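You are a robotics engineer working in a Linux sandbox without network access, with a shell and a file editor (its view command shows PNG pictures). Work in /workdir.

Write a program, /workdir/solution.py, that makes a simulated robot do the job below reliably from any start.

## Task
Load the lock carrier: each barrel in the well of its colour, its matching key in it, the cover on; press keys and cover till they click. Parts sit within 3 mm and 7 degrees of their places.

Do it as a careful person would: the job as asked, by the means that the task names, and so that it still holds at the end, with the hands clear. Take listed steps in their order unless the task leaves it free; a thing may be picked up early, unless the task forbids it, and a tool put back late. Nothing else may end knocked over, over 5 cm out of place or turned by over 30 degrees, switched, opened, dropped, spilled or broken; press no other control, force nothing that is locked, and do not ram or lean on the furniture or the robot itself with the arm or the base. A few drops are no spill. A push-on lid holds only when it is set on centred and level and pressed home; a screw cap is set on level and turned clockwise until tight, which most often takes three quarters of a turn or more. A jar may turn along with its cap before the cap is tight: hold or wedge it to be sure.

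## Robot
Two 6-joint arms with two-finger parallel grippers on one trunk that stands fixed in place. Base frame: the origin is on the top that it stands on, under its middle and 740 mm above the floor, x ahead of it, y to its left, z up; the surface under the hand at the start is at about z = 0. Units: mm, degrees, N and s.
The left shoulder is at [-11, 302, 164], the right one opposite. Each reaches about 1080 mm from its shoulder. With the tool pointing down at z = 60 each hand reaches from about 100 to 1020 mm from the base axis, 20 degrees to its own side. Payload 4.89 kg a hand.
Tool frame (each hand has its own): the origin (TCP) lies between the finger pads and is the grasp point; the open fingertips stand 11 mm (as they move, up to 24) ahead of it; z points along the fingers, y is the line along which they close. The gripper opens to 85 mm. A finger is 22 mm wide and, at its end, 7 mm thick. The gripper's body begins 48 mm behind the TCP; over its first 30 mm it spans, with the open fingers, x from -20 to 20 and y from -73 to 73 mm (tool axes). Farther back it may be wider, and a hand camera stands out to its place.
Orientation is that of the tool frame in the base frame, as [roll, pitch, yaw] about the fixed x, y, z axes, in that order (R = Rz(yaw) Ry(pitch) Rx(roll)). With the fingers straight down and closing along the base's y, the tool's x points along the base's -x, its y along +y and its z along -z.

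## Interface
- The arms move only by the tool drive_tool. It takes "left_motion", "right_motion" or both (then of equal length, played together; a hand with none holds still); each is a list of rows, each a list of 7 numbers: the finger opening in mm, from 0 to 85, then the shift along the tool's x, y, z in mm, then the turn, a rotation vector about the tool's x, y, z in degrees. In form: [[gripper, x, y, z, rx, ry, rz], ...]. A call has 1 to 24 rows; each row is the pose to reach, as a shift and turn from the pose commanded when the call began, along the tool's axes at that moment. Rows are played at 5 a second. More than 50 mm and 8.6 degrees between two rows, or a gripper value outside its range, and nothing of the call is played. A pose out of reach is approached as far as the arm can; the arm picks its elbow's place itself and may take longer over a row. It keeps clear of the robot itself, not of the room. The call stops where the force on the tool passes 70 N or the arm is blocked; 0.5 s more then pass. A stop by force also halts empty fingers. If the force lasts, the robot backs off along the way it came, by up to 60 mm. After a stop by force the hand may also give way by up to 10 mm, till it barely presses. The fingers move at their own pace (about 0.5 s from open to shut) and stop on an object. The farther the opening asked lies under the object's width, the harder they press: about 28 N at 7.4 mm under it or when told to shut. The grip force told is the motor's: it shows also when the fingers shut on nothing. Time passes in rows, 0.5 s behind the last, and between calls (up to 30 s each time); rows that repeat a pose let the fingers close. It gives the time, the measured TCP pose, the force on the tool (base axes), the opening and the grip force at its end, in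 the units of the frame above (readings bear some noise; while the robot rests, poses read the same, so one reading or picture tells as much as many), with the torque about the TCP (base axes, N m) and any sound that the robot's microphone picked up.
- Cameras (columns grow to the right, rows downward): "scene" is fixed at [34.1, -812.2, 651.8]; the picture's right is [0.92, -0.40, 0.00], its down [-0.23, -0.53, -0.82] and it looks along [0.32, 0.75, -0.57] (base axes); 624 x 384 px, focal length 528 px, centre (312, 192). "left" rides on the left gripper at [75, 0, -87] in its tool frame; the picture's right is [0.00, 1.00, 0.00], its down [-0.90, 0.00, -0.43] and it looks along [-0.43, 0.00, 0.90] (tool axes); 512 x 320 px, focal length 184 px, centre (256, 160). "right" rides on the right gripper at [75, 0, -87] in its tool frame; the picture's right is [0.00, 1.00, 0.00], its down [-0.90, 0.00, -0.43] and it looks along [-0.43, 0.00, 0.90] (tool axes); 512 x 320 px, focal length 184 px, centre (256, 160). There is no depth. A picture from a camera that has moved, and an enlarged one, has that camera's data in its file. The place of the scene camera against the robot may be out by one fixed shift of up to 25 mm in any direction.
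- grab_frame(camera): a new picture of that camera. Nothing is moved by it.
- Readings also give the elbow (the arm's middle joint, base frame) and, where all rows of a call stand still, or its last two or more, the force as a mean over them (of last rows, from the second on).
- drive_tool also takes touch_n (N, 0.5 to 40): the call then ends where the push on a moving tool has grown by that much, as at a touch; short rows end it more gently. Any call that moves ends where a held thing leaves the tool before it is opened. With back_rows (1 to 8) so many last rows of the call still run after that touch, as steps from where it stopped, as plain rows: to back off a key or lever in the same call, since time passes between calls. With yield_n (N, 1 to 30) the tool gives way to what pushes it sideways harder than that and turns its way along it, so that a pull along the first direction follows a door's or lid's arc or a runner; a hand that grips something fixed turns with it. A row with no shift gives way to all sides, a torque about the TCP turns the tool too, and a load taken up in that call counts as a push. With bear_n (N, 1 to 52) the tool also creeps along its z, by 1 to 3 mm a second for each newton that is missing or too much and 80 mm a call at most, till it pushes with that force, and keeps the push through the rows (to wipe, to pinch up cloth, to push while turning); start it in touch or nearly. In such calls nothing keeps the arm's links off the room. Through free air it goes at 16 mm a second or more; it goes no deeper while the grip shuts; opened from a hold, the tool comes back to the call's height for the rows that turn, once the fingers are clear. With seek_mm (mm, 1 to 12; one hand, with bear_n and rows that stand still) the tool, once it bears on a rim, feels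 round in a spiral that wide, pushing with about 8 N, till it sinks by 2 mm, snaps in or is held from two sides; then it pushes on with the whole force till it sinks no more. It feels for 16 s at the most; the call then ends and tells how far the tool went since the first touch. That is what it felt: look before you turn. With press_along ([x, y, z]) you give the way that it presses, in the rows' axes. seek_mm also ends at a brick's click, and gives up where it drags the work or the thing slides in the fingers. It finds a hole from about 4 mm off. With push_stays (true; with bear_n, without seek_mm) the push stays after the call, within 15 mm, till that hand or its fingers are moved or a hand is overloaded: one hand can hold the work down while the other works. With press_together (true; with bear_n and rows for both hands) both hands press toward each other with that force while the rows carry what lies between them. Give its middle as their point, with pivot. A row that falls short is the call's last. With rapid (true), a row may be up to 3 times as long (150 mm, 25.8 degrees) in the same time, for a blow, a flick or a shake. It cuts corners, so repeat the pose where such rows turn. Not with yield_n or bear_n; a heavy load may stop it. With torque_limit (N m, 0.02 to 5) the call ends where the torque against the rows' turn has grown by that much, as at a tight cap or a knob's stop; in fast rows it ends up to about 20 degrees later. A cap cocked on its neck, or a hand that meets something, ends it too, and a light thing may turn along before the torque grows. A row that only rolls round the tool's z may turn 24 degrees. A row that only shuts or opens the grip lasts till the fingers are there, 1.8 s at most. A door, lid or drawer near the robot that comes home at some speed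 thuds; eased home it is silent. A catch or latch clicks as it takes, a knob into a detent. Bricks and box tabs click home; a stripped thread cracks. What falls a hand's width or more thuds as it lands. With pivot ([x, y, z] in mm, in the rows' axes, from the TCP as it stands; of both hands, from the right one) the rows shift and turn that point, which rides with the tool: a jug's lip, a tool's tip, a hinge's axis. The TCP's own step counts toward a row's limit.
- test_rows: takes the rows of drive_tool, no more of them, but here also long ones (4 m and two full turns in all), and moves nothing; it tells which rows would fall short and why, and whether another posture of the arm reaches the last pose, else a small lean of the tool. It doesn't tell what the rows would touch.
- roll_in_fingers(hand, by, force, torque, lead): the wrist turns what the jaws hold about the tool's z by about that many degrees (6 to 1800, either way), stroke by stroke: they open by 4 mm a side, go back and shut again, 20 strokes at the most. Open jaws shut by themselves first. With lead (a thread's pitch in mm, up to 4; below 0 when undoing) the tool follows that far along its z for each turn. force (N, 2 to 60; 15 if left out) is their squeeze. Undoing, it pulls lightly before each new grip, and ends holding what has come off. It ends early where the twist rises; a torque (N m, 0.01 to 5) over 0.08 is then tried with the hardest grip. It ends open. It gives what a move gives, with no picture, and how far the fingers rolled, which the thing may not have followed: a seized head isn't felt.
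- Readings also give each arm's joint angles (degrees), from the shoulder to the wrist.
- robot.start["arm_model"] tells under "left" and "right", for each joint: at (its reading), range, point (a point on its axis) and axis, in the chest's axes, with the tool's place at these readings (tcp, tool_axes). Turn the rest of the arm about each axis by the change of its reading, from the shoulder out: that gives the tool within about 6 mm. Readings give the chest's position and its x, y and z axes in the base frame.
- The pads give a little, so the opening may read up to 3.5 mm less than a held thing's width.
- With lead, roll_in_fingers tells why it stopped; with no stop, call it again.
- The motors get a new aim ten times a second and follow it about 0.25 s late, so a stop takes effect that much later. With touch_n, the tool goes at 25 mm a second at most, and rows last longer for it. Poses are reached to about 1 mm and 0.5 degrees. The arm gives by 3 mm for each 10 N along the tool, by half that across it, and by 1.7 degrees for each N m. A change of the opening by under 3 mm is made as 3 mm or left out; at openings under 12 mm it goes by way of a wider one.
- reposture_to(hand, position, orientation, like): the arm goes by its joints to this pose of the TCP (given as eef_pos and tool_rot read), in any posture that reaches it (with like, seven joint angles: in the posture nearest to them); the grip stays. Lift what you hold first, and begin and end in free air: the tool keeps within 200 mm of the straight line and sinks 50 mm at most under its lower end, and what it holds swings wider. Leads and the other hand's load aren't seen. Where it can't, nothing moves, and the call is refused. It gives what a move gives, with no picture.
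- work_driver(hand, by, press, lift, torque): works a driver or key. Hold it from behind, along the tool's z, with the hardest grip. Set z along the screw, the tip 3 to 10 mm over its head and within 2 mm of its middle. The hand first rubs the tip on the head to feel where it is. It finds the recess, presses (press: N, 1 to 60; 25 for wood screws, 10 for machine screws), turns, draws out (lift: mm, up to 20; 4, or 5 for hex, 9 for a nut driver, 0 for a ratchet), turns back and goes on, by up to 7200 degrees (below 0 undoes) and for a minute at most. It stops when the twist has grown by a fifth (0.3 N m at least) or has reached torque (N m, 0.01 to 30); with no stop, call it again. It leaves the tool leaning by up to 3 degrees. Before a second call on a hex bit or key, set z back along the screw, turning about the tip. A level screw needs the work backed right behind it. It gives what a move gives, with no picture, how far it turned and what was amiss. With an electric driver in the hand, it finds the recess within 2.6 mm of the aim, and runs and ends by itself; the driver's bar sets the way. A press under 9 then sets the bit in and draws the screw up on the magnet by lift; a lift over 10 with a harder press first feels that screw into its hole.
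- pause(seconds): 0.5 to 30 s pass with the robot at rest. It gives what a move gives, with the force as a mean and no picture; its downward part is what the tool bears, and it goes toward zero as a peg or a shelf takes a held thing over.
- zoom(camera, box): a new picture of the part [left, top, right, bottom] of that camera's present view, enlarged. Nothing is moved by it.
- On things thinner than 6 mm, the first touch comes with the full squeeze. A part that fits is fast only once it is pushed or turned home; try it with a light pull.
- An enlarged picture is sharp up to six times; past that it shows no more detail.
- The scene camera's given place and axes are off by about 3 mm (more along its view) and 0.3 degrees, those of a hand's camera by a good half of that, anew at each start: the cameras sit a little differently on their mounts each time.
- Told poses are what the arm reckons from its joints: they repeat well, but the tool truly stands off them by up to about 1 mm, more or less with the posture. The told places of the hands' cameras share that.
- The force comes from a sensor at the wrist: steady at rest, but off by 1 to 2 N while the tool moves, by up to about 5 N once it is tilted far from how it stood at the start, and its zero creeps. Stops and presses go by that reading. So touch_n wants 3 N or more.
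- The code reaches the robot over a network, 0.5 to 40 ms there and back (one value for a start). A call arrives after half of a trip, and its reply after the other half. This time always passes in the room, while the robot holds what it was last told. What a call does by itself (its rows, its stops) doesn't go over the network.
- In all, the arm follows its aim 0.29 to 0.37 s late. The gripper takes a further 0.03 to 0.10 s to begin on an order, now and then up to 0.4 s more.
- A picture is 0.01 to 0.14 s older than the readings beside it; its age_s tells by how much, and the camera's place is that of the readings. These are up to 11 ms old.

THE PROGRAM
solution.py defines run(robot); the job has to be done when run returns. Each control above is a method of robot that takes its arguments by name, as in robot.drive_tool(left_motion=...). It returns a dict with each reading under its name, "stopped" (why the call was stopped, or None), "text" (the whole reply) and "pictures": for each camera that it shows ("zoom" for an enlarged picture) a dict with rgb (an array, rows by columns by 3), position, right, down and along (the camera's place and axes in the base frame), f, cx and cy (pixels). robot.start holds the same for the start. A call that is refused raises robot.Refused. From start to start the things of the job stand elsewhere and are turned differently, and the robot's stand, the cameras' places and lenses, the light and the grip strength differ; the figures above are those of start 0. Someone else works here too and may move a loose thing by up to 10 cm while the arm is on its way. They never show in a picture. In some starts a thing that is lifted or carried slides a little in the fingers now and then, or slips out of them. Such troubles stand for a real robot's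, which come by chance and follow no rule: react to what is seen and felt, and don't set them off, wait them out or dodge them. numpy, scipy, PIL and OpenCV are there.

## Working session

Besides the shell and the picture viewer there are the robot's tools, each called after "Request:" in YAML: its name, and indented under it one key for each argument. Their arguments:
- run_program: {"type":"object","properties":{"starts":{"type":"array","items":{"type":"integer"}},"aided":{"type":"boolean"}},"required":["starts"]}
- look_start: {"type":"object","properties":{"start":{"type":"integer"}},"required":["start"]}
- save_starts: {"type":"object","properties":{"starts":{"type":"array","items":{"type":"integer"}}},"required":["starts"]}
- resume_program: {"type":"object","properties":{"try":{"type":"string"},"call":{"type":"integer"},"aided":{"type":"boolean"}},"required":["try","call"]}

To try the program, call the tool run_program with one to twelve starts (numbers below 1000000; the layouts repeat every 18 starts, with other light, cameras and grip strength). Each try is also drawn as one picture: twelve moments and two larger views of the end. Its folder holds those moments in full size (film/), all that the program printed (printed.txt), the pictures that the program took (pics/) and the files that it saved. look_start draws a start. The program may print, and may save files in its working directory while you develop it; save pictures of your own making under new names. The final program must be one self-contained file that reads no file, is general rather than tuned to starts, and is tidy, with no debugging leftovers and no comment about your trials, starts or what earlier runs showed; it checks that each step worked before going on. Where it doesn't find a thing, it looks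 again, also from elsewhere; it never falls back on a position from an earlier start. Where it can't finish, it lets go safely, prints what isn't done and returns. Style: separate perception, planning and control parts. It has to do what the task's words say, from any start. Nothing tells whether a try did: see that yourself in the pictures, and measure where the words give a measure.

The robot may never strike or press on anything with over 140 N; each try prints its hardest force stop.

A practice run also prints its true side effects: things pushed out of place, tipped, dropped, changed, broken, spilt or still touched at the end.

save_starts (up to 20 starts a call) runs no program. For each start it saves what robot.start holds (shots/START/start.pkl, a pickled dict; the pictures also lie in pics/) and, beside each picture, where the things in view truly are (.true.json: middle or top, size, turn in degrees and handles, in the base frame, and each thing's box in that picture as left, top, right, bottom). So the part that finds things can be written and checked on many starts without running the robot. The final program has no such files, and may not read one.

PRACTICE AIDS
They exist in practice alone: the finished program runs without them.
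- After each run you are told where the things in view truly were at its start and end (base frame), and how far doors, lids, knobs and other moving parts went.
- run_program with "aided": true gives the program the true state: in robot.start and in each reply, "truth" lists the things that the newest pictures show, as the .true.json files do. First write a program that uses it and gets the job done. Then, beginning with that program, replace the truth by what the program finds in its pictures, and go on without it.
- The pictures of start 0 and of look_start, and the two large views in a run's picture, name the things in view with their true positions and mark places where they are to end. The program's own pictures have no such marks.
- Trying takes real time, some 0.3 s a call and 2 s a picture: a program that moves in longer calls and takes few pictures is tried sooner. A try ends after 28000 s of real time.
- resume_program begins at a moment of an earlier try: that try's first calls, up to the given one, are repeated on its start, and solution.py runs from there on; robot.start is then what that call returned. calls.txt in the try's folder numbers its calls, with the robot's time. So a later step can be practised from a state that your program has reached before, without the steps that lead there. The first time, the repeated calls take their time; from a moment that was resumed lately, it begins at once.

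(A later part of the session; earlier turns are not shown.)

```bash
cd /workdir; cat src/d_things.py
```

```text
# ======================================================================================
# Perception: the things and where they are
# ======================================================================================

# How a kind of thing can rest, a point in its coloured part, the area (mm2) that this part can show,
# how many mm of picture it takes to find the thing, and where and how widely to look at it in the fingers.
Kind = namedtuple("Kind", "name shape rests anchor patch search_span held_point held_span")
Fit = namedtuple("Fit", "merit pose")

BARRELS = Kind("barrel", BARREL, [BARREL.resting(turn) for turn in (
    np.eye(4), spin(X, 90) @ spin(Z, BARREL_ROLL), spin(X, 90) @ spin(Z, -BARREL_ROLL), spin(X, -90), spin(X, 90),
    spin(X, 180))], (0, 0, 35), (25, 1800), 110, (0, 0, 24), 70)
KEYS = Kind("key", KEY, [KEY.resting(spin(Y, 90))], (0, 0, 14), (25, 1800), 110, (0, 0, 5), 60)
COVERS = Kind("cover", COVER, [COVER.resting(turn) for turn in (np.eye(4), spin(X, 90))], (0, 0, 84), (250, 3500), 330, (0, 0, 84), 110)

KEY_IN_BOARD = shift(0, 0, KEY_SHOULDER)
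ANY_TURNS = np.array([frame(rotation=turn) for turn in Rotation.random(2000, random_state=0).as_matrix()])
FAIR_FIT, SURE_FIT, FINE_FIT = 0.27, 0.45, 0.7
# How high over its seat a thing can be and yet have entered it.
ENTERED = 11.0

# How far off a first guess is likely to be, along and about the axes of the base, the seat or the tool.
RESTING_SPREAD = (4, 4, 0.15, 0.2, 0.2, 8)
TUMBLED_SPREAD = (2, 2, 0.7, 6, 6, 6)
SEATED_SPREAD = (0.7, 0.7, 1.5, 0.5, 0.5, 2)
HELD_SPREAD = (0.3, 0.4, 0.4, 0.4, 0.5, 1.5)
SLID_SPREAD = (0.5, 0.4, 2, 0.5, 3, 3)


class Thing:
    """A part that goes into the carrier. Its pose is None while its place is not known."""

    def __init__(self, kind, colour):
        self.kind, self.shape, self.colour = kind, kind.shape, colour
        self.name = "cover" if kind is COVERS else f"{colour} {kind.name}"
        self.pose, self.merit = None, 0.0
        self.seated = self.clicked = False

    def forget(self):
        self.pose, self.merit = None, 0.0


def in_socket(thing, pose):
    """Whether a pose is that of a key which stands in the keys' block."""
    return thing.kind is KEYS and lean(pose) < 3 and abs(pose[2, 3] - KEY_SHOULDER) < 1.5


def blocks_of(things):
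    return [block.moved(pose) for shape, pose in things for block in shape.blocks]


def surface(solids, points, margin=0.0):
    """The height of the table, or of solids on it that are grown by a margin, under points."""
    heights, slack = np.zeros(points.shape[:-1]), 1.5 * abs(margin)
    for solid in solids:
        near = ((points[..., :2] > solid.low[:2] - slack) & (points[..., :2] < solid.high[:2] + slack)).all(-1)
        heights[near] = np.maximum(heights[near], solid.top(points[near], margin))
    return heights


class Scene:
    """What is known of the table."""

    def __init__(self):
        self.carrier = self.wells = self.board = self.leaflet = None
        self.sockets = {}
        self.things = [Thing(kind, colour) for kind in (BARRELS, KEYS) for colour in COLOURS] + [Thing(COVERS, "maroon")]

    def seats(self, thing):
        """The poses in which a thing is home."""
        if thing.kind is COVERS:
            seat = raised(self.carrier, PLATE_TOP)
        else:
            above_barrel = (KEYWAY_Y, PLATE_TOP + BARREL_HEIGHT) if thing.kind is KEYS else (0, PLATE_TOP)
            seat = self.carrier @ shift(self.wells[thing.colour], *above_barrel)
        return np.array([seat] if thing.kind is BARRELS else [seat, seat @ spin(Z, 180)])

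    def move_carrier(self, pose):
        for thing in self.things:
            if thing.seated:
                thing.pose = pose @ inverse(self.carrier) @ thing.pose
        self.carrier = pose

    def place(self, thing, fit):
        thing.merit, thing.pose = fit
        if in_socket(thing, fit.pose):
            self._note_socket(thing, raised(on_floor(fit.pose), KEY_SHOULDER))

    def _note_socket(self, key, socket):
        """Keep a key's socket. If that was surely elsewhere before, the whole block has been moved."""
        before = self.sockets.get(key.colour)
        if before is not None and key.merit > SURE_FIT:
            socket = min(socket, socket @ spin(Z, 180), key=lambda option: apart(option, before)[1])
            if 8 < apart(socket, before)[0] < 130:
                self.sockets = {colour: socket @ inverse(before) @ pose for colour, pose in self.sockets.items()}
                for other in self.things:
                    if other is not key and other.pose is not None and in_socket(other, other.pose):
                        other.pose = socket @ inverse(before) @ other.pose
        if key.merit > SURE_FIT or before is None:
            self.sockets[key.colour] = socket

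    def seat_near(self, thing, pose):
        """The seat that is nearest to a pose."""
        return min(self.seats(thing), key=lambda seat: apart(seat, pose)[1])

    def sits(self, thing, rise):
        """Whether a thing is in its seat, or no more than so much above it."""
        step = offset(self.seat_near(thing, thing.pose), thing.pose)
        return np.hypot(*step[:2]) < 3 and -3 < step[2] < rise and np.linalg.norm(step[3:]) < 7

    def supports(self):
        """The shapes and poses of what things can rest on, apart from the table."""
        supports = [(CARRIER, self.carrier), (BOARD, self.board)] + [(KEY_SOCKET, pose) for pose in self.sockets.values()]
        return [(shape, pose) for shape, pose in supports if pose is not None]

    def others(self, thing=None):
        """The shapes and poses of the other things."""
        others = [(other.shape, other.pose) for other in self.things if other is not thing] + [(LEAFLET, self.leaflet)]
        return [(shape, pose) for shape, pose in others if pose is not None]

    def screens(self, thing, pose):
        """The shapes and poses of what can hide a thing at a pose."""
        socket = [(KEY_SOCKET, raised(on_floor(pose), KEY_SHOULDER))] if in_socket(thing, pose) else []
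        return self.others(thing) + [(shape, raised(place, -2.0)) for shape, place in self.supports() + socket]

    def solids(self, thing=None):
        """Everything that is in the way, apart from one thing."""
        return blocks_of(self.supports() + self.others(thing))

    def ground(self, points, margin=0.0):
        """The height of the table or of the supports, grown by a margin, under points."""
        return surface(blocks_of(self.supports()), points, margin).round()

    def bears(self, shape, poses):
        """Which poses have their foot on the surface that is there, give or take some mm sideways."""
        points = carry(poses, shape.probes)
        feet = points[..., 2].min(1)
        unsure = (self.board is None) & (np.abs(feet - BOARD_TOP) < 1)
        return unsure | np.any([np.abs(self.ground(points, margin).max(1) - feet) < 2.5 for margin in (-14, -4, 4)], axis=0)

    def admits(self, thing, pose):
        """Whether a thing can be at a pose without reaching into what it rests on or beside."""
        solids = blocks_of([support for support in self.supports() if support[0] is not KEY_SOCKET or not in_socket(thing, pose)])
        return all(solid.distance(carry(pose, thing.shape.probes)).min() > -2.5 for solid in solids)

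    def explains(self, view, pixel, colour):
        """Whether a pixel of a colour shows something that is known."""
        known = [(thing.shape, thing.pose) for thing in self.things
                 if thing.pose is not None and (thing.colour == colour or not thing.seated)]
        return view.hidden(view.meet([pixel], 0.0), known + ([] if self.leaflet is None else [(LEAFLET, self.leaflet)]), 3.0)[0]

    def fixtures(self, colour):
        """The corners of what has a colour on the carrier: its labels, its lettering and the things that are home."""
        if colour not in self.wells:
            return []
        bodies = [at_height(*label) for label in well_labels(self.wells[colour])]
        bodies += [grid((-105, 105), [-24], (PLATE_TOP + 4, CARRIER_TOP - 4))] if colour == "white" else []
        return [carry(self.carrier, corners) for corners in bodies] + [
            carry(thing.pose, solid.corners) for thing in self.things if thing.seated and thing.colour == colour
            for solid in thing.shape.solids if solid.paint == "own"]


def refit(view, thing, guess, spread, others=(), pivot=None, alone=True):
    """The fit of a thing near a guess. Its merit, from 0 to 1, goes by the thing's colour and by its edges.

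    Where the thing is alone, more of its colour round about counts against the fit.
    """
    pose, support = measure(view, thing.shape, guess, spread, pivot, others=others)
    shown, right, around = own_areas(view, thing.shape, thing.colour, pose)
    return Fit(right / max(shown + alone * max(around - right, 0), 60.0) * (0.2 + 0.8 * support), pose)


def best_fit(view, thing, fits):
    """The fit that is good in itself and explains much of the picture."""
    if not fits:
        return Fit(0.0, None)
    scores = paint_score(view, thing.shape, thing.colour, np.array([fit.pose for fit in fits]))
    return fits[np.argmax([fit.merit * max(score, 1.0) for fit, score in zip(fits, scores)])]


def fit_resting(view, thing, pixels, scene):
    """The best fit of a thing that rests on level ground with its coloured part at one of the pixels."""
    shape, kind = thing.shape, thing.kind
    rests = [raised(rest, height) for rest in kind.rests for height in (0, BOARD_TOP, PLATE_TOP, KEY_SHOULDER, CARRIER_TOP)]
    guesses = np.concatenate([guesses_at(view, pixel, kind.anchor, rests, 20) for pixel in pixels])
    guesses = [guesses[scene.bears(shape, guesses)]]
    guesses += [guesses_at(view, pixel, kind.anchor, [KEY_IN_BOARD], 20) for pixel in pixels if kind is KEYS]
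    guesses = np.concatenate(guesses)
    spread = (6, 6, 0, 0, 0, 6) if kind is COVERS else (3, 3, 0, 0, 0, 9)
    poses = best_guesses(view, shape, thing.colour, guesses, 7, spread)[:2 if kind is COVERS else 4] if len(guesses) else []
    fits = [refit(view, thing, improve(view, shape, thing.colour, pose, (1, 1, 0, 0, 0, 3), count=None), RESTING_SPREAD,
                  scene.screens(thing, pose)) for pose in poses]
    return best_fit(view, thing, [fit for fit in fits if scene.admits(thing, fit.pose)])


def settle(view, thing, poses, solids):
    """Poses slid along their lines of sight till they touch what is under them."""
    poses, anchors = poses.copy(), carry(poses, [thing.kind.anchor])[:, 0]
    rays = unit(view.position - anchors)
    for share in (1.0, 0.7, 0.5, 0.0):
        points = carry(poses, thing.shape.probes)
        sunk = (surface(solids, points, -1.0) - points[..., 2]).max(1, keepdims=True)
        poses[:, :3, 3] += sunk * (share * rays / np.maximum(rays[:, 2:], 0.3) if share else Z)
    return poses


def fit_tumbled(view, thing, pixels, scene):
    """The best fit of a thing that lies anyhow, as after a fall, with its coloured part at the first pixel."""
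    shape, colour, solids = thing.shape, thing.colour, scene.solids(thing)
    guesses = ANY_TURNS.copy()
    guesses[:, :3, 3] = view.meet(pixels[0], 30.0) - carry(guesses, [thing.kind.anchor])[:, 0]
    poses = best_guesses(view, shape, colour, settle(view, thing, guesses, solids), 6, (2, 2, 0, 9, 9, 9))[:4]
    poses = [improve(view, shape, colour, pose, (1, 1, 0, 4, 4, 4), count=1500) for pose in settle(view, thing, poses, solids)]
    return best_fit(view, thing, [refit(view, thing, pose, TUMBLED_SPREAD, scene.screens(thing, pose))
                                  for pose in settle(view, thing, np.array(poses), solids)])


def recognise(view, thing, pixels, scene):
    """The best fit of a thing whose coloured part is at one of the pixels. Level rests go first."""
    if not pixels:
        return Fit(0.0, None)
    resting = fit_resting(view, thing, pixels, scene)
    if resting.merit > FINE_FIT:
        return resting
    merit, pose = fit_tumbled(view, thing, pixels, scene)
    return Fit(merit - 0.1, pose) if merit - 0.1 > resting.merit else resting


def fit_seated(view, thing, scene):
    """The best fit of a thing in its seat, be it home or not."""
    seat = scene.seats(thing)[0]
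    fits = [refit(view, thing, raised(seat, rise), SEATED_SPREAD, scene.screens(thing, seat), seat, False) for rise in (0, 4.5, 9)]
    return max(fits, key=lambda fit: fit.merit - 0.01 * abs(fit.pose[2, 3] - seat[2, 3]))


def fit_held(view, thing, held):
    """The fit of a thing between the fingers, and whether it has slid from where it was held.

    It is taken to have slid down or swung between the pads only if that fits clearly better.
    """
    guess, pivot = view.tool @ held, view.tool @ shift(0, 0, 15)
    still = refit(view, thing, guess, HELD_SPREAD, pivot=pivot)
    if still.merit > FINE_FIT:
        return still, False
    down = unit(-view.tool[2, :3] * (1, 0, 1))
    steps = [np.r_[far * down + aside * np.cross(Y, down), 0, swing, twist] for far, aside, swing, twist
             in grid((0, 3, 6, 9, 12), (-3, 0, 3), range(-90, 91, 6), (-15, 0, 15))]
    guesses = np.array([pivot @ nudge(step) @ inverse(pivot) @ guess for step in steps])
    likely = np.exp(-(np.array(steps) ** 2 / np.array([40, 1, 40, 1, 300, 80]) ** 2).sum(1))
    best = np.argsort(-paint_score(view, thing.shape, thing.colour, guesses, 700) * likely)[:6]
    slid = best_fit(view, thing, [refit(view, thing, guesses[k], SLID_SPREAD, pivot=pivot) for k in best])
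    return (slid, True) if slid.merit > 1.15 * still.merit + 0.06 else (still, False)


def is_gone(view, thing, scene):
    """Whether a view shows that a thing is not where it was."""
    anchor = carry(thing.pose, [thing.kind.anchor])
    shown, _, around = own_areas(view, thing.shape, thing.colour, thing.pose)
    return (shown * view.scale(anchor[0]) ** 2 > 90 and around < 0.2 * shown
            and not view.hidden(anchor, scene.others(thing), 4.0)[0])


def search_carrier(view, others=()):
    """The carrier's pose in a view that shows most of it, or None."""
    guesses = [guesses_at(view, pixel, (x, y, z), [np.eye(4)], 6)
               for colour in COLOURS[:5] for pixel in view.blobs(colour, CARRIER_TOP, 60, 700)[:4]
               for x in WELL_X for y, z in ((21, CARRIER_TOP), (-36, PLATE_TOP))]
    if not guesses:
        return None
    guesses = np.concatenate(guesses)
    best = guesses[np.argsort(-paint_score(view, CARRIER, None, guesses, 700))[:4]]
    trials = np.array([improve(view, CARRIER, None, pose @ turn, (4, 4, 0, 0, 0, 3), count=2000)
                       for pose in best for turn in (np.eye(4), spin(Z, 180))])
    return follow_carrier(view, trials[paint_score(view, CARRIER, None, trials).argmax()], others)


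def follow_carrier(view, guess, others):
    """The carrier's exact pose if it is within a few mm of the guess, or None."""
    spread = (5, 5, 0.5, 0.1, 0.1, 3) if view.eye.calibrated else (5, 5, 3, 0.4, 0.4, 3)
    pose, support = measure(view, CARRIER, guess, spread, expected=on_floor(guess), reaches=(2.5, 1.2, 0.6), others=others)
    return on_floor(pose) if support > 0.55 else None


def read_wells(view, carrier):
    """The x of each colour's well in the carrier's frame, from the marks beside the wells, or None."""
    likeness = []
    for x in WELL_X:
        rows, columns, seen = view.lookup(carry(carrier, grid(x + np.arange(-9, 10, 3), (-21, 21), [CARRIER_TOP])))
        likeness.append([view.paint(colour)[rows, columns][seen].sum() / max(seen.sum(), 4) for colour in COLOURS])
    wells = np.argmax(likeness, axis=0)
    if len(set(wells)) < len(COLOURS) or np.max(likeness, axis=0).min() < 0.3:
        return None
    return dict(zip(COLOURS, WELL_X[wells]))


def search_board(view, carrier):
    """The pose of the barrels' board in a wide view, or None."""
    places = grid(np.arange(160, 500, 25), np.arange(-400, 401, 25), [0])
    guesses = spread_out(places[np.linalg.norm(places - carrier[:3, 3], axis=1) > 130], range(0, 180, 15))
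    pose = best_guesses(view, BOARD, None, guesses, 2, (10, 10, 0, 0, 0, 6))[0]
    pose = measure(view, BOARD, pose, (9, 9, 1, 0.2, 0.2, 4), reaches=(6, 3))[0]
    area, share = paint_share(view, BOARD, "dark", pose)
    return on_floor(pose) if area > 20000 and share > 0.6 else None


def leaflet_shows(view, pose):
    """Whether the leaflet's foot is seen at a pose; None where too little of that is in view."""
    (area, printed), (_, bare) = (paint_share(view, LEAFLET_FOOT, paint, pose) for paint in ("print", "table"))
    return None if area < 4000 else printed > 0.72 and bare > 0.6


def search_leaflet(view):
    """The leaflet's pose in a wide view, or None."""
    guesses = spread_out(grid(np.arange(340, 620, 14), np.arange(-360, 300, 40), [0]), range(-42, 43, 7))
    pose = best_guesses(view, LEAFLET_FOOT, None, guesses, 3, (6, 25, 0, 0, 0, 3), count=900)[0]
    slid = np.array([pose @ shift(0, y, 0) for y in range(-240, 241, 8)])
    pose = improve(view, LEAFLET_FOOT, None, slid[paint_score(view, LEAFLET_FOOT, None, slid).argmax()],
                   (2, 6, 0, 0, 0, 1), count=None)
    return on_floor(pose) if leaflet_shows(view, pose) else None
```

```bash
cd /workdir; cat src/e_arm.py src/f_plan.py
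```

```text
# ======================================================================================
# Planning: the arms
# ======================================================================================

UPPER_ARM, FOREARM, WRIST_LINK, WRIST_OFFSET, TOOL_LENGTH = 425.0, 392.2, 100.0, 134.0, 242.0
HAND_RODS = [((0, 0, -200), (0, 0, -110), 40), ((0, -40, -60), (0, 40, -60), 35),
             ((0, -25, 5), (0, 25, 5), 22), ((50, 0, -115), (81, 0, -99), 20)]
TRUNK = [(np.array([0, 0, 0.0]), np.array([0, 0, 110.0]), 42), (np.array([-15, 0, 120.0]), np.array([-190, 0, 760.0]), 14)]
BENCH = box((690, 1500), (-1500, 1500), (0, 600))
ROBOT_MARGIN = 22.0
CRUISING_HEIGHTS = (92, 125, 170, 230, 290)
OUTWARD = np.array([0, 0.6, -1.0, -0.4, 0, 0])
DOWN = spin(Y, 180)


class Linkage:
    """The kinematics of an arm with its elbow up. All methods take and give stacks.

    The six angles (radians) are the heading of the arm, the shoulder, the elbow, the wrist's bend
    in the arm's plane, its bend out of that plane and its roll.
    """

    def __init__(self, model, chest):
        self.base = np.add(model["point"][0], chest)
        self.inward = -np.sign(self.base[1])
        heading_range, shoulder, _, elbow, bend, _, roll = model["range"]
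        limits = np.array([heading_range, shoulder, elbow, bend, (-72, 72), roll]) + (3, -3)
        self.low, self.high = np.radians(limits).T

    @staticmethod
    def _plane(angle):
        ahead = np.stack([np.cos(angle), np.sin(angle), np.zeros_like(angle)], -1)
        return ahead, np.cross(Z, ahead)

    def angles(self, tools):
        """The angles that reach tool poses, and whether they are within the joints' ranges."""
        forward = tools[:, :3, 2]
        wrist = tools[:, :3, 3] - TOOL_LENGTH * forward - self.base
        aside = self.inward * WRIST_OFFSET / np.maximum(np.hypot(wrist[:, 0], wrist[:, 1]), WRIST_OFFSET)
        turn = np.arctan2(wrist[:, 1], wrist[:, 0]) - np.arcsin(aside)
        ahead, across = self._plane(turn)
        link = unit(np.cross(forward, across))
        out, up = dot(wrist - WRIST_LINK * link, ahead), (wrist - WRIST_LINK * link)[:, 2]
        cosine = (out ** 2 + up ** 2 - UPPER_ARM ** 2 - FOREARM ** 2) / (2 * UPPER_ARM * FOREARM)
        elbow = np.arccos(np.clip(cosine, -1, 1))
        shoulder = np.arctan2(out, up) - np.arctan2(FOREARM * np.sin(elbow), UPPER_ARM + FOREARM * np.cos(elbow))
        bend = shoulder + elbow + np.arctan2(link[:, 2], dot(link, ahead))
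        roll = np.arctan2(dot(np.cross(-link, tools[:, :3, 0]), forward), dot(-link, tools[:, :3, 0]))
        angles = np.stack([turn, shoulder, elbow, bend, np.arcsin(np.clip(dot(forward, across), -1, 1)), roll], -1)
        within = ((angles > self.low) & (angles < self.high)).all(-1)
        return angles, within & (cosine < 0.96) & (np.abs(aside) < 0.9)

    def _chain(self, angles):
        turn, shoulder, elbow, bend, swing, roll = angles.T[..., None]
        ahead, across = self._plane(turn[:, 0])
        at_elbow = self.base + UPPER_ARM * (np.sin(shoulder) * ahead + np.cos(shoulder) * Z)
        at_wrist = at_elbow + FOREARM * (np.sin(shoulder + elbow) * ahead + np.cos(shoulder + elbow) * Z)
        link = np.cos(bend - shoulder - elbow) * ahead + np.sin(bend - shoulder - elbow) * Z
        forward = np.cos(swing) * np.cross(across, link) + np.sin(swing) * across
        sideways = -np.cos(roll) * link - np.sin(roll) * np.cross(forward, link)
        return at_elbow, at_wrist, self.inward * WRIST_OFFSET * across, link, forward, sideways

    def tools(self, angles):
        _, at_wrist, aside, link, forward, sideways = self._chain(angles)
        tools = np.tile(np.eye(4), (len(angles), 1, 1))
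        tools[:, :3, 0], tools[:, :3, 1], tools[:, :3, 2] = sideways, np.cross(forward, sideways), forward
        tools[:, :3, 3] = at_wrist + aside + WRIST_LINK * link + TOOL_LENGTH * forward
        return tools

    def rods(self, angles):
        """Rods (from, to, radius) for the foot, the shoulder, the upper arm, the forearm, the wrist and the hand."""
        at_elbow, at_wrist, aside, link, forward, _ = self._chain(angles)
        base, centre = np.broadcast_to(self.base, aside.shape), at_wrist + aside + WRIST_LINK * link
        tools = self.tools(angles)
        return [(base * (1, 1, 0), base, 70), (base, base + 1.1 * aside, 66), (base + aside, at_elbow + aside, 54),
                (at_elbow, at_wrist, 44), (at_wrist, at_wrist + aside, 46), (at_wrist + aside - 25 * link, centre, 44),
                (centre - 25 * forward, centre + 60 * forward, 44),
                *[(*carry(tools, ends).transpose(1, 0, 2), radius) for *ends, radius in HAND_RODS]]


def rod_gap(points, rod):
    """The least distance from each stack of points to a rod."""
    start, end, radius = rod
    along, relative = (end - start)[..., None, :], points - start[..., None, :]
    share = np.clip(dot(relative, along) / dot(along, along), 0, 1)
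    return np.linalg.norm(relative - share[..., None] * along, axis=-1).min(-1) - radius


@functools.lru_cache(None)
def hand_skin(opening):
    fingers = finger_solids(opening)
    return np.r_[skin(fingers[:4], 5.0), skin(fingers[4:] + HAND_BODY, 13.0)]


class Room:
    """The space that an arm has: between the things, the trunk and the other arm."""

    def __init__(self, linkage, solids, other_arm):
        self.linkage, self.solids, self.rods = linkage, solids + [BENCH], TRUNK + other_arm

    def _gaps(self, points, solids, far):
        low, high = points.min(1), points.max(1)
        gaps = np.full((len(points), len(solids)), far)
        for k, solid in enumerate(solids):
            near = ((low < solid.high + far) & (high > solid.low - far)).all(1)
            if near.any():
                gaps[near, k] = np.minimum(solid.distance(points[near]).min(1), far)
        return gaps

    def gaps(self, poses, points, far=20.0):
        """For each pose: how near the points that ride on it come to each solid, up to so far."""
        return self._gaps(carry(poses, points), self.solids, far)

    def reaches(self, tools, load=None):
        """Which tool poses the arm reaches while it, and the load's points, stay clear of the robot."""
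        angles, clear = self.linkage.angles(tools)
        rods = self.linkage.rods(angles[clear])
        good = np.ones(clear.sum(), bool)
        for k, (start, end, radius) in enumerate(rods[2:], 2):
            points = start[:, None] + np.linspace(0, 1, 12 if k < 4 else 4)[:, None] * (end - start)[:, None]
            for rod in self.rods + (rods[:3] if k > 3 else []):
                good &= rod_gap(points, rod) > radius + ROBOT_MARGIN
            if 2 < k < 7:
                good &= self._gaps(points, self.solids, radius + 21.0).min(1) > radius + 20
                good &= points[..., 2].min(1) > radius + 20
        if load is not None:
            for rod in self.rods + rods[:4]:
                good &= rod_gap(carry(tools[clear], load[::6]), rod) > ROBOT_MARGIN
        clear[clear] = good
        return clear

    def passes(self, tools, points, margin):
        """Which tool poses keep the points off the solids and the table."""
        return (self.gaps(tools, points).min(1) > margin) & (carry(tools, points)[..., 2].min(1) > margin)

    def route(self, start, goal, opening, load=None):
        """Tool poses that lead up from start, across and down to goal, or None."""
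        points = hand_skin(round(opening)) if load is None else np.r_[hand_skin(round(opening)), load]
        for height in CRUISING_HEIGHTS:
            first, last = (hoisted(pose, points, height) for pose in (start, goal))
            ends, reached = self.linkage.angles(np.array([first, last]))
            lowest = self.gaps(np.array([first, last]), points).min()
            if not reached[1] or lowest < 1.5:
                continue
            for bulge in (0.0, 0.3, 0.6):
                share = np.linspace(0, 1, int(np.abs(ends[1] - ends[0]).max() / 0.04) + 3)[1:, None]
                angles = ends[0] + share * (ends[1] - ends[0]) + bulge * np.sin(np.pi * share) * OUTWARD
                across = self.linkage.tools(angles)
                if self.passes(across, points, min(15.0, lowest - 1)).all() and self.reaches(across[1:], load).all():
                    return [first, *across, goal]
        return None


def hoisted(tool, points, height):
    """The tool raised, if need be, till none of its points is below a height."""
    return raised(tool, max(0.0, height - carry(tool, points)[:, 2].min()))


def swept(shape, held):
    """Points, in the tool frame, of the space that a held thing takes even if it swings between the pads."""
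    return np.concatenate([carry(spin(Y, angle) @ held, shape.skin[::3]) for angle in (-45, 0, 45)])


# ======================================================================================
# Planning: grasps
# ======================================================================================

# A way to hold a thing, in its own frame: the line along which the fingers close, the middle between
# the pads, the width, points of the two faces, the lowest z for the fingertips, and a cost.
Pinch = namedtuple("Pinch", "axis middle width faces lowest cost")
# Tool poses in the frame of a thing that hold it by one pinch, and their costs.
Grasps = namedtuple("Grasps", "width tools costs")

REACH_PAST, FLOOR_GAP = 7.0, 1.2
TAKING_PLAY, LEAVING_PLAY = 14.0, 7.0
LOOK_BACK = 75.0


def barrel_pinch(angle, height, lowest, cost):
    axis = carry(spin(Z, angle), X)
    ends = [max(KEYWAY_Y * Y + 8.5 * outward, -11.5 * Y + 5 * outward, key=outward.dot) for outward in (axis, -axis)]
    faces = [end + np.outer(np.arange(BARREL_HEIGHT), Z) for end in ends]
    return Pinch(axis, np.mean(ends, axis=0) + height * Z, axis @ (ends[0] - ends[1]), faces, lowest, cost)


def flat_pinch(axis, middle, width, breadth, height, lowest, cost):
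    face = (np.outer(np.linspace(-breadth, breadth, 9) / 2, np.cross(Z, axis))[:, None]
            + np.outer(np.linspace(-height, height, 13) / 2, Z)).reshape(-1, 3) + middle
    return Pinch(axis, np.array(middle, float), width, [face + axis * width / 2, face - axis * width / 2], lowest, cost)


PINCHES = {
    "barrel": [barrel_pinch(0, 32, 24.5, 0), barrel_pinch(90, 32, 24.5, 3), barrel_pinch(0, 24, 6, 2),
               barrel_pinch(BARREL_ROLL, 24, 6, 3), barrel_pinch(-BARREL_ROLL, 24, 6, 3)],
    "key": [flat_pinch(Y, (0, 0, 13), 22, 3, 18, 4, 0), flat_pinch(X, (0, 0, 13), 7, 18, 18, 5, 6)],
    "cover": [flat_pinch(Y, (0, 0, 84), 14, 20, 12, COVER_TOP + 1.5, 0), flat_pinch(X, (0, 0, 84), 70, 8, 12, COVER_TOP + 1.5, 3)]}
# How far the tool may lean against a thing's own axis to put it home.
HOMING_LEAN = {"barrel": 31, "key": 61, "cover": 16}


def opening_for(width, play):
    return min(85, round(width + play))


def hold(tool, pinch):
    """The length (mm) over which the pads touch, on the side where it is shorter."""
    lengths = []
    for face in pinch.faces:
        across, _, along = carry(inverse(tool), face).T
        touched = (np.abs(across) < 10.5) & (np.abs(along - fingertip(pinch.width) + 19) < 18.5)
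        lengths.append(np.hypot(np.ptp(across[touched]), np.ptp(along[touched])) if touched.any() else 0.0)
    return min(lengths)


def grasps_of(thing, pose, pinch):
    """The grasps from above that a pinch gives on a thing at a pose."""
    tip, foot = fingertip(pinch.width), carry(pose, thing.shape.corners)[:, 2].min()
    tips = grid((-11, 11), (-pinch.width / 2 - 7.5, pinch.width / 2 + 7.5), [tip])
    open_hand = hand_skin(opening_for(pinch.width, TAKING_PLAY))
    tools, costs = [], []
    for axis, tilt in itertools.product((pinch.axis, -pinch.axis), range(-180, 180, 15)):
        tool = frame(pinch.middle, np.c_[np.cross(Z, axis), axis, -Z]) @ spin(Y, tilt) @ shift(0, 0, REACH_PAST - tip)
        if lean(pose @ tool) < 100:
            continue
        tool = inverse(pose) @ hoisted(pose @ hoisted(tool, tips, pinch.lowest), tips, foot + FLOOR_GAP)
        length = hold(tool, pinch)
        if length > 2.5 and min(solid.distance(carry(tool, open_hand)).min() for solid in thing.shape.blocks) > 0.5:
            tools.append(tool)
            costs.append(pinch.cost + 20 / length)
    return Grasps(pinch.width, np.reshape(tools, (-1, 4, 4)), np.array(costs))


def sight_costs(hand, tools):
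    """What it costs that the camera looks at the TCP from a low angle."""
    upward = unit(tools[:, :3, :3] @ hand.eye.mount[:3, 3])[:, 2]
    return np.maximum(np.degrees(np.arccos(upward)) - 55, 0) / 6


def stance_costs(room, tools, width, opening, margin):
    """What it costs to take or leave a thing at tool poses; infinite where the arm can't."""
    costs = ((180 - lean(tools)) / 30) ** 2
    for poses in (tools, tools @ shift(0, 0, -LOOK_BACK), raised(tools, 90)):
        live = np.flatnonzero(np.isfinite(costs))
        costs[live[~room.reaches(poses[live])]] = np.inf
    stances = [(tools @ shift(0, 0, -back), opening) for back in (0, 15, 40, LOOK_BACK)]
    for poses, gap in stances + [(raised(tools, up), round(width)) for up in (0, 20, 50)]:
        live = np.flatnonzero(np.isfinite(costs))
        gaps = room.gaps(raised(poses[live], 2.5), hand_skin(gap))
        free = (gaps.min(1) > margin) & (carry(poses[live], hand_skin(gap))[..., 2].min(1) > 0)
        costs[live] += np.where(free, (np.maximum(12 - gaps, 0) ** 2).sum(1) / 90, np.inf)
    return costs


# ======================================================================================
# Planning: moves
# ======================================================================================

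# A hand takes a thing by a grasp (the tool in the thing's frame) and brings it to a goal: home, or a spot on the table.
Move = namedtuple("Move", "cost hand width grasp goal home")


def travel_costs(linkage, first, second):
    return 0.4 * np.abs(linkage.angles(first)[0] - linkage.angles(second)[0]).max(1)


class Planner:
    """Chooses the hand, the grasp and the goal for the next move of a thing."""

    def __init__(self, scene, hands):
        self.scene, self.hands = scene, hands

    def room(self, hand, thing=None):
        """The space of a hand while the other rests, without the thing that it handles."""
        other, = (other for other in self.hands if other is not hand)
        return Room(hand.linkage, self.scene.solids(thing), other.linkage.rods(other.linkage.angles(other.rest[None])[0]))

    def viewpoints(self, hand, point, distance, slant, facing):
        """Tool poses whose camera sees a point from a distance, those nearest to a heading first.

        The slant is the angle between the line of sight and the tool's z axis.
        """
        room, camera = self.room(hand), hand.eye.mount[:3, 3] + distance * carry(spin(Y, -slant), Z)
        turns = sorted(itertools.product(range(-60, 61, 15), (10, 25, -5)), key=lambda turn: abs(turn[0]) + 2 * abs(turn[1] - 11))
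        tools = np.array([frame(point) @ spin(Z, facing + yaw) @ DOWN @ spin(Y, pitch) @ frame(-camera) for yaw, pitch in turns])
        tools = tools[room.reaches(tools)]
        return tools[room.passes(tools, hand_skin(85), 18.0)]

    def _shunned(self, hand, tools):
        """An extra cost for tool poses like those at which the hand has failed."""
        costs = np.zeros(len(tools))
        for failed in hand.failures:
            costs += 3.0 * ((np.abs(tools - failed)[:, :3, :3].max((1, 2)) < 0.2) & (np.abs(tools - failed).max((1, 2)) < 15))
        return costs

    def picks(self, thing, pose):
        """For each hand and pinch: the grasps that the hand can take on a thing at a pose."""
        options = [grasps_of(thing, pose, pinch) for pinch in PINCHES[thing.kind.name]]
        picks = []
        for hand in self.hands:
            room = self.room(hand, thing)
            for width, tools, costs in options:
                costs = costs + stance_costs(room, pose @ tools, width, opening_for(width, TAKING_PLAY), 3.0)
                costs += travel_costs(hand.linkage, pose @ tools, hand.tool[None]) + self._shunned(hand, pose @ tools)
                costs += sight_costs(hand, pose @ tools) + (0.0 if hand.working else 2.0)
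                picks.append((hand, room, Grasps(width, tools[np.isfinite(costs)], costs[np.isfinite(costs)])))
        return picks

    def moves(self, thing, pose, picks, goals, home):
        """The moves of a thing from a pose to any of the goals, the cheapest first."""
        moves = []
        for hand, room, (width, grasps, costs) in picks:
            for grasp, cost in zip(grasps, costs):
                if home and lean(grasp) < 180 - HOMING_LEAN[thing.kind.name]:
                    continue
                tools = goals @ grasp
                totals = cost + stance_costs(room, tools, width, opening_for(width, LEAVING_PLAY), 1.0 if home else 5.0)
                totals += travel_costs(hand.linkage, tools, (pose @ grasp)[None]) + self._shunned(hand, tools)
                totals += sight_costs(hand, tools) if home else np.linalg.norm(goals[:, :2, 3] - pose[:2, 3], axis=1) / 150
                moves += [Move(total, hand, width, grasp, goal, home) for total, goal in zip(totals, goals) if total < np.inf]
        return sorted(moves, key=lambda move: move.cost)

    def spots(self, thing, rest, count=90):
        """Poses of a thing on open, level ground, spread over the middle of the table."""
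        shape, scene = thing.shape, self.scene
        poses = spread_out(grid(np.arange(210, 451, 30), np.arange(-390, 391, 30), [0]), range(0, 360, 30)) @ rest
        points = carry(poses, shape.skin[::5])
        heights = scene.ground(points, 12).max(1)
        core = 0.7 * points + 0.3 * points.mean(1, keepdims=True)
        poses[:, 2, 3] += heights
        poses = poses[(heights <= BOARD_TOP) & (scene.ground(core, -8).min(1) == heights)]
        tall = Room(None, [solid for solid in scene.solids(thing) if solid.high[2] > BOARD_TOP + 2], [])
        poses = poses[tall.gaps(poses, shape.skin[::5], 40.0).min(1) > 30]
        order = np.linalg.norm(poses[:, :2, 3] - (320, 0), axis=1) + np.random.default_rng(2).uniform(0, 400, len(poses))
        return poses[np.argsort(order)[:count]]

    def set_downs(self, thing, pose, picks):
        """For each way to set a thing down (upright, as it is, on its side): the moves to open spots."""
        rests = [thing.kind.rests[0], thing.shape.resting(frame(rotation=pose[:3, :3])), *thing.kind.rests[1:2]]
        return [self.moves(thing, pose, picks, self.spots(thing, rest), False) for rest in rests]

    def search(self, thing, pose, stops):
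        """The first move on a way home with at most so many stops on the table, or None."""
        picks = self.picks(thing, pose)
        for move in self.moves(thing, pose, picks, self.scene.seats(thing), True):
            return move
        options = self.set_downs(thing, pose, picks) if stops else []
        for further, moves in itertools.product(range(stops), options):
            for move in moves[:2 if further else 15]:
                if self.search(thing, move.goal, further):
                    return move
        return None

    def plan(self, thing):
        """The next move of a thing: home if that can be, else to a spot where it can be taken anew; or None."""
        return self.search(thing, thing.pose, 2)

    def onward(self, hand, move):
        """The move for what a hand holds, as it lies in the fingers now; or None."""
        thing = hand.load
        picks = [(hand, self.room(hand, thing), Grasps(move.width, inverse(hand.held)[None], [0.0]))]
        moves = self.moves(thing, hand.tool @ hand.held, picks, self.scene.seats(thing), True) if move.home else []
        moves = moves or ([] if move.home else self.moves(thing, move.goal, picks, move.goal[None], False))
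        for rest in thing.kind.rests[:2]:
            moves = moves or self.moves(thing, hand.tool @ hand.held, picks, self.spots(thing, rest), False)
        return next(iter(moves), None)
```

```bash
cd /workdir; cat src/g_hand.py src/h_lookout.py
```

```text
# ======================================================================================
# Control: the hands
# ======================================================================================

class Trouble(Exception):
    """A step did not work out."""


@contextlib.contextmanager
def blamed_on(hand, tool):
    """If what follows does not work out, the planner is to shun this pose of the hand."""
    try:
        yield
    except Trouble:
        hand.failures.append(tool)
        raise


class Hand:
    """An arm with its gripper and its camera. While it has a load, held is that thing's pose in the tool frame."""

    def __init__(self, robot, side):
        self.robot, self.side = robot, side
        self.linkage = Linkage(robot.start["arm_model"][side], robot.start["chest position"])
        self.clicks, self.working, self.failures = 0, True, []
        self.load = self.held = None
        self._read(robot.start)
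        self.aim, self.opening = self.tool, 85.0
        self.eye = Eye(robot.start["pictures"][side], self.tool)
        self.rest = shift(490, -430 * self.linkage.inward, 330) @ DOWN

    def _read(self, reply):
        turn = Rotation.from_euler("xyz", reply[f"{self.side}_tool_rot"], degrees=True)
        self.tool = frame(reply[f"{self.side}_eef_pos"], turn.as_matrix())
        self.width = reply[f"{self.side}_gripper_width"]
        self.force = np.array(reply[f"{self.side}_force"])
        self.clicks += any(word in str(reply.get("heard")) for word in ("snap", "click"))

    def _rows(self, poses):
        """Poses as rows, their rotation vectors running on without a jump."""
        rows, turn = [], np.zeros(3)
        for pose in poses:
            step = offset(self.aim, pose)
            turn = min(step[3:], step[3:] - 360 * unit(step[3:]), key=lambda option: np.linalg.norm(option - turn))
            rows.append([float(self.opening), *step[:3].tolist(), *turn.tolist()])
        return {f"{self.side}_motion": rows}

    def _drive(self, poses, **options):
        """One call. Gives why it was stopped, or None."""
        try:
            reply = self.robot.drive_tool(**self._rows(poses), **options)
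        except self.robot.Refused as refusal:
            raise Trouble(f"the {self.side} arm refused a move: {refusal}") from refusal
        self._read(reply)
        lag = offset(poses[-1], self.tool)
        followed = not reply["stopped"] and np.abs(lag).max() < 1.5
        self.aim = poses[-1] @ nudge(0.4 * lag) if followed else self.tool
        return reply["stopped"]

    def can_follow(self, poses):
        """Whether the robot itself finds a way within reach."""
        picked = np.unique(np.linspace(0, len(poses) - 1, 24).round().astype(int))
        try:
            return "fall short" not in self.robot.test_rows(**self._rows([poses[k] for k in picked]))["text"]
        except self.robot.Refused:
            return True

    def follow(self, waypoints, pace=1.0):
        """Move through free air."""
        fine = [self.aim]
        for waypoint in waypoints:
            fine += between(fine[-1], waypoint, 8 * pace, 1.3 * pace)
        poses = [self.aim]
        for pose, following in zip(fine[1:], fine[2:]):
            distance, angle = apart(poses[-1], following)
            if distance > 44 * pace or angle > 7 * pace:
                poses.append(pose)
        poses = poses[1:] + [fine[-1]] * 2
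        while poses:
            count = next((k for k, pose in enumerate(poses[:22]) if apart(self.aim, pose)[1] > 105), min(len(poses), 22))
            stopped = self._drive(poses[:count])
            if stopped:
                raise Trouble(f"the {self.side} arm {stopped}")
            if np.max(np.array(apart(self.tool, poses[count - 1])) - (12, 5)) > 0:
                raise Trouble(f"the {self.side} arm fell short")
            poses = poses[count:]

    def feel(self, goal, force):
        """Move straight and slowly. Gives whether something was touched on the way."""
        poses = between(self.aim, goal, 4.0, 2.0)
        for first in range(0, len(poses), 24):
            if self._drive(poses[first:first + 24], touch_n=force):
                return True
        return False

    def press(self, force, **options):
        """Push straight down with a force."""
        downward = self.aim[:3, :3].T @ -Z
        self._drive([self.aim] * 6, bear_n=force, press_along=downward.tolist(), **options)

    def grip(self, opening):
        self.opening = opening
        self._drive([self.aim] * 3)

    def overview(self, balance=False):
        """The camera's whole picture."""
        picture = self.robot.grab_frame(camera=self.side)["pictures"][self.side]
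        if balance:
            self.eye.balance(picture)
        return View(self.eye, picture, self.width)

    def view(self, point, span):
        """A picture enlarged about a point, so that its height covers about so many mm there."""
        local = carry(inverse(self.tool @ self.eye.mount), point)
        local[2] = max(local[2], 30.0)
        size = np.clip(round(span * self.eye.focal / local[2] / 5), 11, 64) * np.array([8, 5])
        corner = np.clip(np.round((PICTURE_SIZE - size) / 2 + self.eye.focal * local[:2] / local[2]), 0, PICTURE_SIZE - size)
        picture = self.robot.zoom(camera=self.side, box=[int(edge) for edge in (*corner, *(corner + size))])
        return View(self.eye, picture["pictures"]["zoom"], self.width)


class Crew:
    """Both hands. One works while the other rests."""

    def __init__(self, robot, scene):
        self.hands = [Hand(robot, side) for side in ("left", "right")]
        self.planner = Planner(scene, self.hands)

    def rise(self):
        """Lift the hands above everything on the table, before any of it is known."""
        for hand in self.hands:
            hand.follow([hoisted(hand.tool, hand_skin(85), LEAFLET_TOP + 50)])

    def by_readiness(self):
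        return sorted(self.hands, key=lambda hand: not hand.working)

    def park(self, hand):
        if hand.working:
            self._go(hand, hand.rest, hand.opening)
            hand.working = False

    def travel(self, hand, goal, opening):
        """Bring a hand over the things to a pose."""
        for other in self.hands:
            if other is not hand:
                self.park(other)
        hand.working = True
        self._go(hand, goal, opening)

    def _go(self, hand, goal, opening):
        load = None if hand.load is None else swept(hand.load.shape, hand.held)
        room = self.planner.room(hand, hand.load)
        way = room.route(hand.tool, goal, max(hand.width, opening), load)
        if way is None or not hand.can_follow(way):
            raise Trouble(f"the {hand.side} arm finds no way")
        hand.opening = opening
        hand.follow(way)


# ======================================================================================
# Control: looking
# ======================================================================================

# Points of the table to look at from above, and the hand's heading there. The first three cover it.
STATIONS = [(340, -60, 0), (320, 190, 0), (320, -290, 0), (200, 100, 90), (200, -160, -90), (440, 300, 60),
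            (440, -350, -60), (430, 0, 180), (280, 330, -60), (280, -380, 60), (300, 0, 90)]


class Lookout:
    """Takes the cameras to where they can see, and keeps the scene up to date."""

    def __init__(self, scene, crew):
        self.scene, self.crew = scene, crew

    def stand(self, hands, point, distance, slant, facing):
        """Bring the camera of one of the hands over a point. Gives that hand, or None."""
        for hand in hands:
            for tool in self.crew.planner.viewpoints(hand, point, distance, slant, facing)[:3]:
                with contextlib.suppress(Trouble):
                    self.crew.travel(hand, tool, hand.opening if hand.load else 85)
                    return hand
        return None

    def overlook(self, x, y, facing):
        """Look down on a stretch of the table and see to the large things. Gives the hand that looks, or None."""
        scene, hand = self.scene, self.stand(self.crew.by_readiness(), (x, y, 0), 450, 9.5, facing)
        if hand is not None:
            wide = hand.overview(balance=True)
            self.review(wide)
            self.find_carrier(hand, wide)
            if scene.leaflet is None:
                scene.leaflet = search_leaflet(wide)
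            if scene.board is None and scene.carrier is not None and hand.eye.calibrated:
                scene.board = search_board(wide, scene.carrier)
        return hand

    def visit(self, x, y, facing):
        """Search a stretch of the table for whatever is missing."""
        hand = self.overlook(x, y, facing)
        for side in (1, -1) if hand else ():
            self.identify(hand, hand.view((x, y, 0) + side * 105 * unit(hand.tool[:3, 0] * (1, 1, 0)), 290))

    def survey(self):
        """Find the carrier and all the things."""
        for station in STATIONS:
            hand = self.overlook(*station)
            if self.scene.carrier is not None:
                break
        else:
            raise Trouble("the carrier is nowhere to be seen")
        self.calibrate(hand)
        for k, station in enumerate(STATIONS):
            if k < 3 or any(thing.pose is None for thing in self.scene.things):
                self.visit(*station)

    def find(self, thing, near):
        """Find a thing again that was last seen near a point."""
        nearby = [] if near is None else [(*near[:2], facing) for facing in (0, 100, -100)]
        for station in nearby + STATIONS:
            if thing.pose is None:
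                self.visit(*station)
        if thing.pose is None:
            raise Trouble("it is nowhere to be seen")

    def find_carrier(self, hand, wide):
        """Search a wide view for the carrier, unless it is where it was."""
        scene = self.scene
        if scene.carrier is not None:
            area, share = paint_share(wide, CARRIER, "label", scene.carrier)
            if area < 1500 or share > 0.35:
                return
        rough = search_carrier(wide, scene.others())
        if rough is not None:
            close = hand.view(rough[:3, 3], 330)
            carrier = search_carrier(close, scene.others())
            wells = carrier is not None and (scene.wells or read_wells(close, carrier))
            if wells:
                scene.move_carrier(carrier)
                scene.wells = wells

    def review(self, wide):
        """Forget what a wide view shows to have been moved."""
        scene = self.scene
        for thing in scene.things:
            if thing.pose is not None and not thing.seated and is_gone(wide, thing, scene):
                thing.forget()
        if scene.leaflet is not None and leaflet_shows(wide, scene.leaflet) is False:
            moved = search_leaflet(wide)
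            scene.leaflet = scene.leaflet if moved is None else moved
        if scene.board is not None:
            area, share = paint_share(wide, BOARD, "dark", scene.board)
            moved = search_board(wide, scene.carrier) if area > 15000 and share < 0.7 else None
            if moved is not None and paint_share(wide, BOARD, "dark", moved)[1] > share + 0.12:
                scene.board = moved

    def identify(self, hand, view):
        """Look closely at each unexplained patch that has the colour of a missing thing."""
        for colour in ("maroon", *COLOURS):
            things = [thing for thing in self.scene.things if thing.colour == colour and not thing.seated]
            view.blank(colour, self.scene.fixtures(colour))
            for pixel in view.blobs(colour, 35, *things[0].kind.patch)[:10] if things else []:
                if any(thing.merit < SURE_FIT for thing in things) and not self.scene.explains(view, pixel, colour):
                    thing, fit = self.examine(hand, things, view.meet(pixel, 35))
                    if fit.merit > max(FAIR_FIT, thing.merit):
                        self.scene.place(thing, fit)

    def examine(self, hand, things, point):
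        """Which of some things of one colour fits best about a point, and that fit."""
        kind, colour = things[0].kind, things[0].colour
        view = hand.view(point, kind.search_span)
        view.blank(colour, self.scene.fixtures(colour))
        pixels = [pixel for pixel in view.blobs(colour, point[2], *kind.patch)
                  if np.linalg.norm(view.meet(pixel, point[2]) - point) < 0.25 * kind.search_span][:3]
        return max(((thing, recognise(view, thing, pixels, self.scene)) for thing in things), key=lambda pair: pair[1].merit)

    def inspect(self, hand, thing):
        """From just above a thing: measure it, and see that its neighbours are where they were."""
        point = carry(thing.pose, thing.kind.anchor)
        wide = hand.overview()
        self.review(wide)
        self.identify(hand, wide)
        point = point if thing.pose is None else carry(thing.pose, thing.kind.anchor)
        fit = self.examine(hand, [thing], point)[1]
        if fit.merit < FAIR_FIT:
            thing.forget()
            raise Trouble("it is no longer where it was")
        self.scene.place(thing, fit)

    def calibrate(self, hand):
        """Learn how a camera sits on its mount from three views of the carrier."""
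        scene = self.scene
        for turn in (0, 25, -25):
            if hand.eye.calibrated:
                return
            views = []
            for facing in (-80, 0, 80):
                if self.stand([hand], scene.carrier[:3, 3], 270, 15, facing + turn):
                    if not views:
                        self.find_carrier(hand, hand.overview(balance=True))
                    views.append(hand.view(scene.carrier[:3, 3], 240))
            if len(views) > 1:
                error, carrier, mismatch = calibrate(views, scene.carrier, scene.others())
                if mismatch < 0.35:
                    hand.eye.error, hand.eye.calibrated = error, True
                    scene.move_carrier(on_floor(carrier))

    def in_hand(self, hand):
        """Measure how the load lies in the fingers."""
        thing, guess = hand.load, hand.tool @ hand.held
        view = hand.view(carry(guess, thing.kind.held_point), thing.kind.held_span)
        fit = fit_held(view, thing, guess)
        if fit.merit < FAIR_FIT:
            raise Trouble("it does not lie in the fingers as it should")
        hand.held = inverse(view.tool) @ fit.pose

    def follow_carrier(self, hand, point):
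        """Measure the carrier round a point, and search for it if it is not where it was."""
        scene, view = self.scene, hand.view(point, 130)
        others = scene.others(hand.load) + ([(hand.load.shape, hand.tool @ hand.held)] if hand.load else [])
        carrier = follow_carrier(view, scene.carrier, others)
        if carrier is None:
            carrier = search_carrier(hand.overview(), others)
        if carrier is None:
            raise Trouble("the carrier is no longer where it was")
        scene.move_carrier(carrier)

    def in_seat(self, hand, thing):
        """From just above the carrier: measure a thing that has been let go at its seat."""
        scene, view = self.scene, hand.view(carry(thing.pose, thing.kind.anchor), thing.kind.held_span)
        fits = [refit(view, thing, guess, (1, 1, 0.5, 2, 2, 3), scene.screens(thing, guess), alone=False)
                for guess in (thing.pose, scene.seat_near(thing, thing.pose))]
        fit = max(fits, key=lambda option: option.merit)
        if fit.merit < FAIR_FIT:
            thing.forget()
            raise Trouble("it is not seen in its place")
        scene.place(thing, fit)
```

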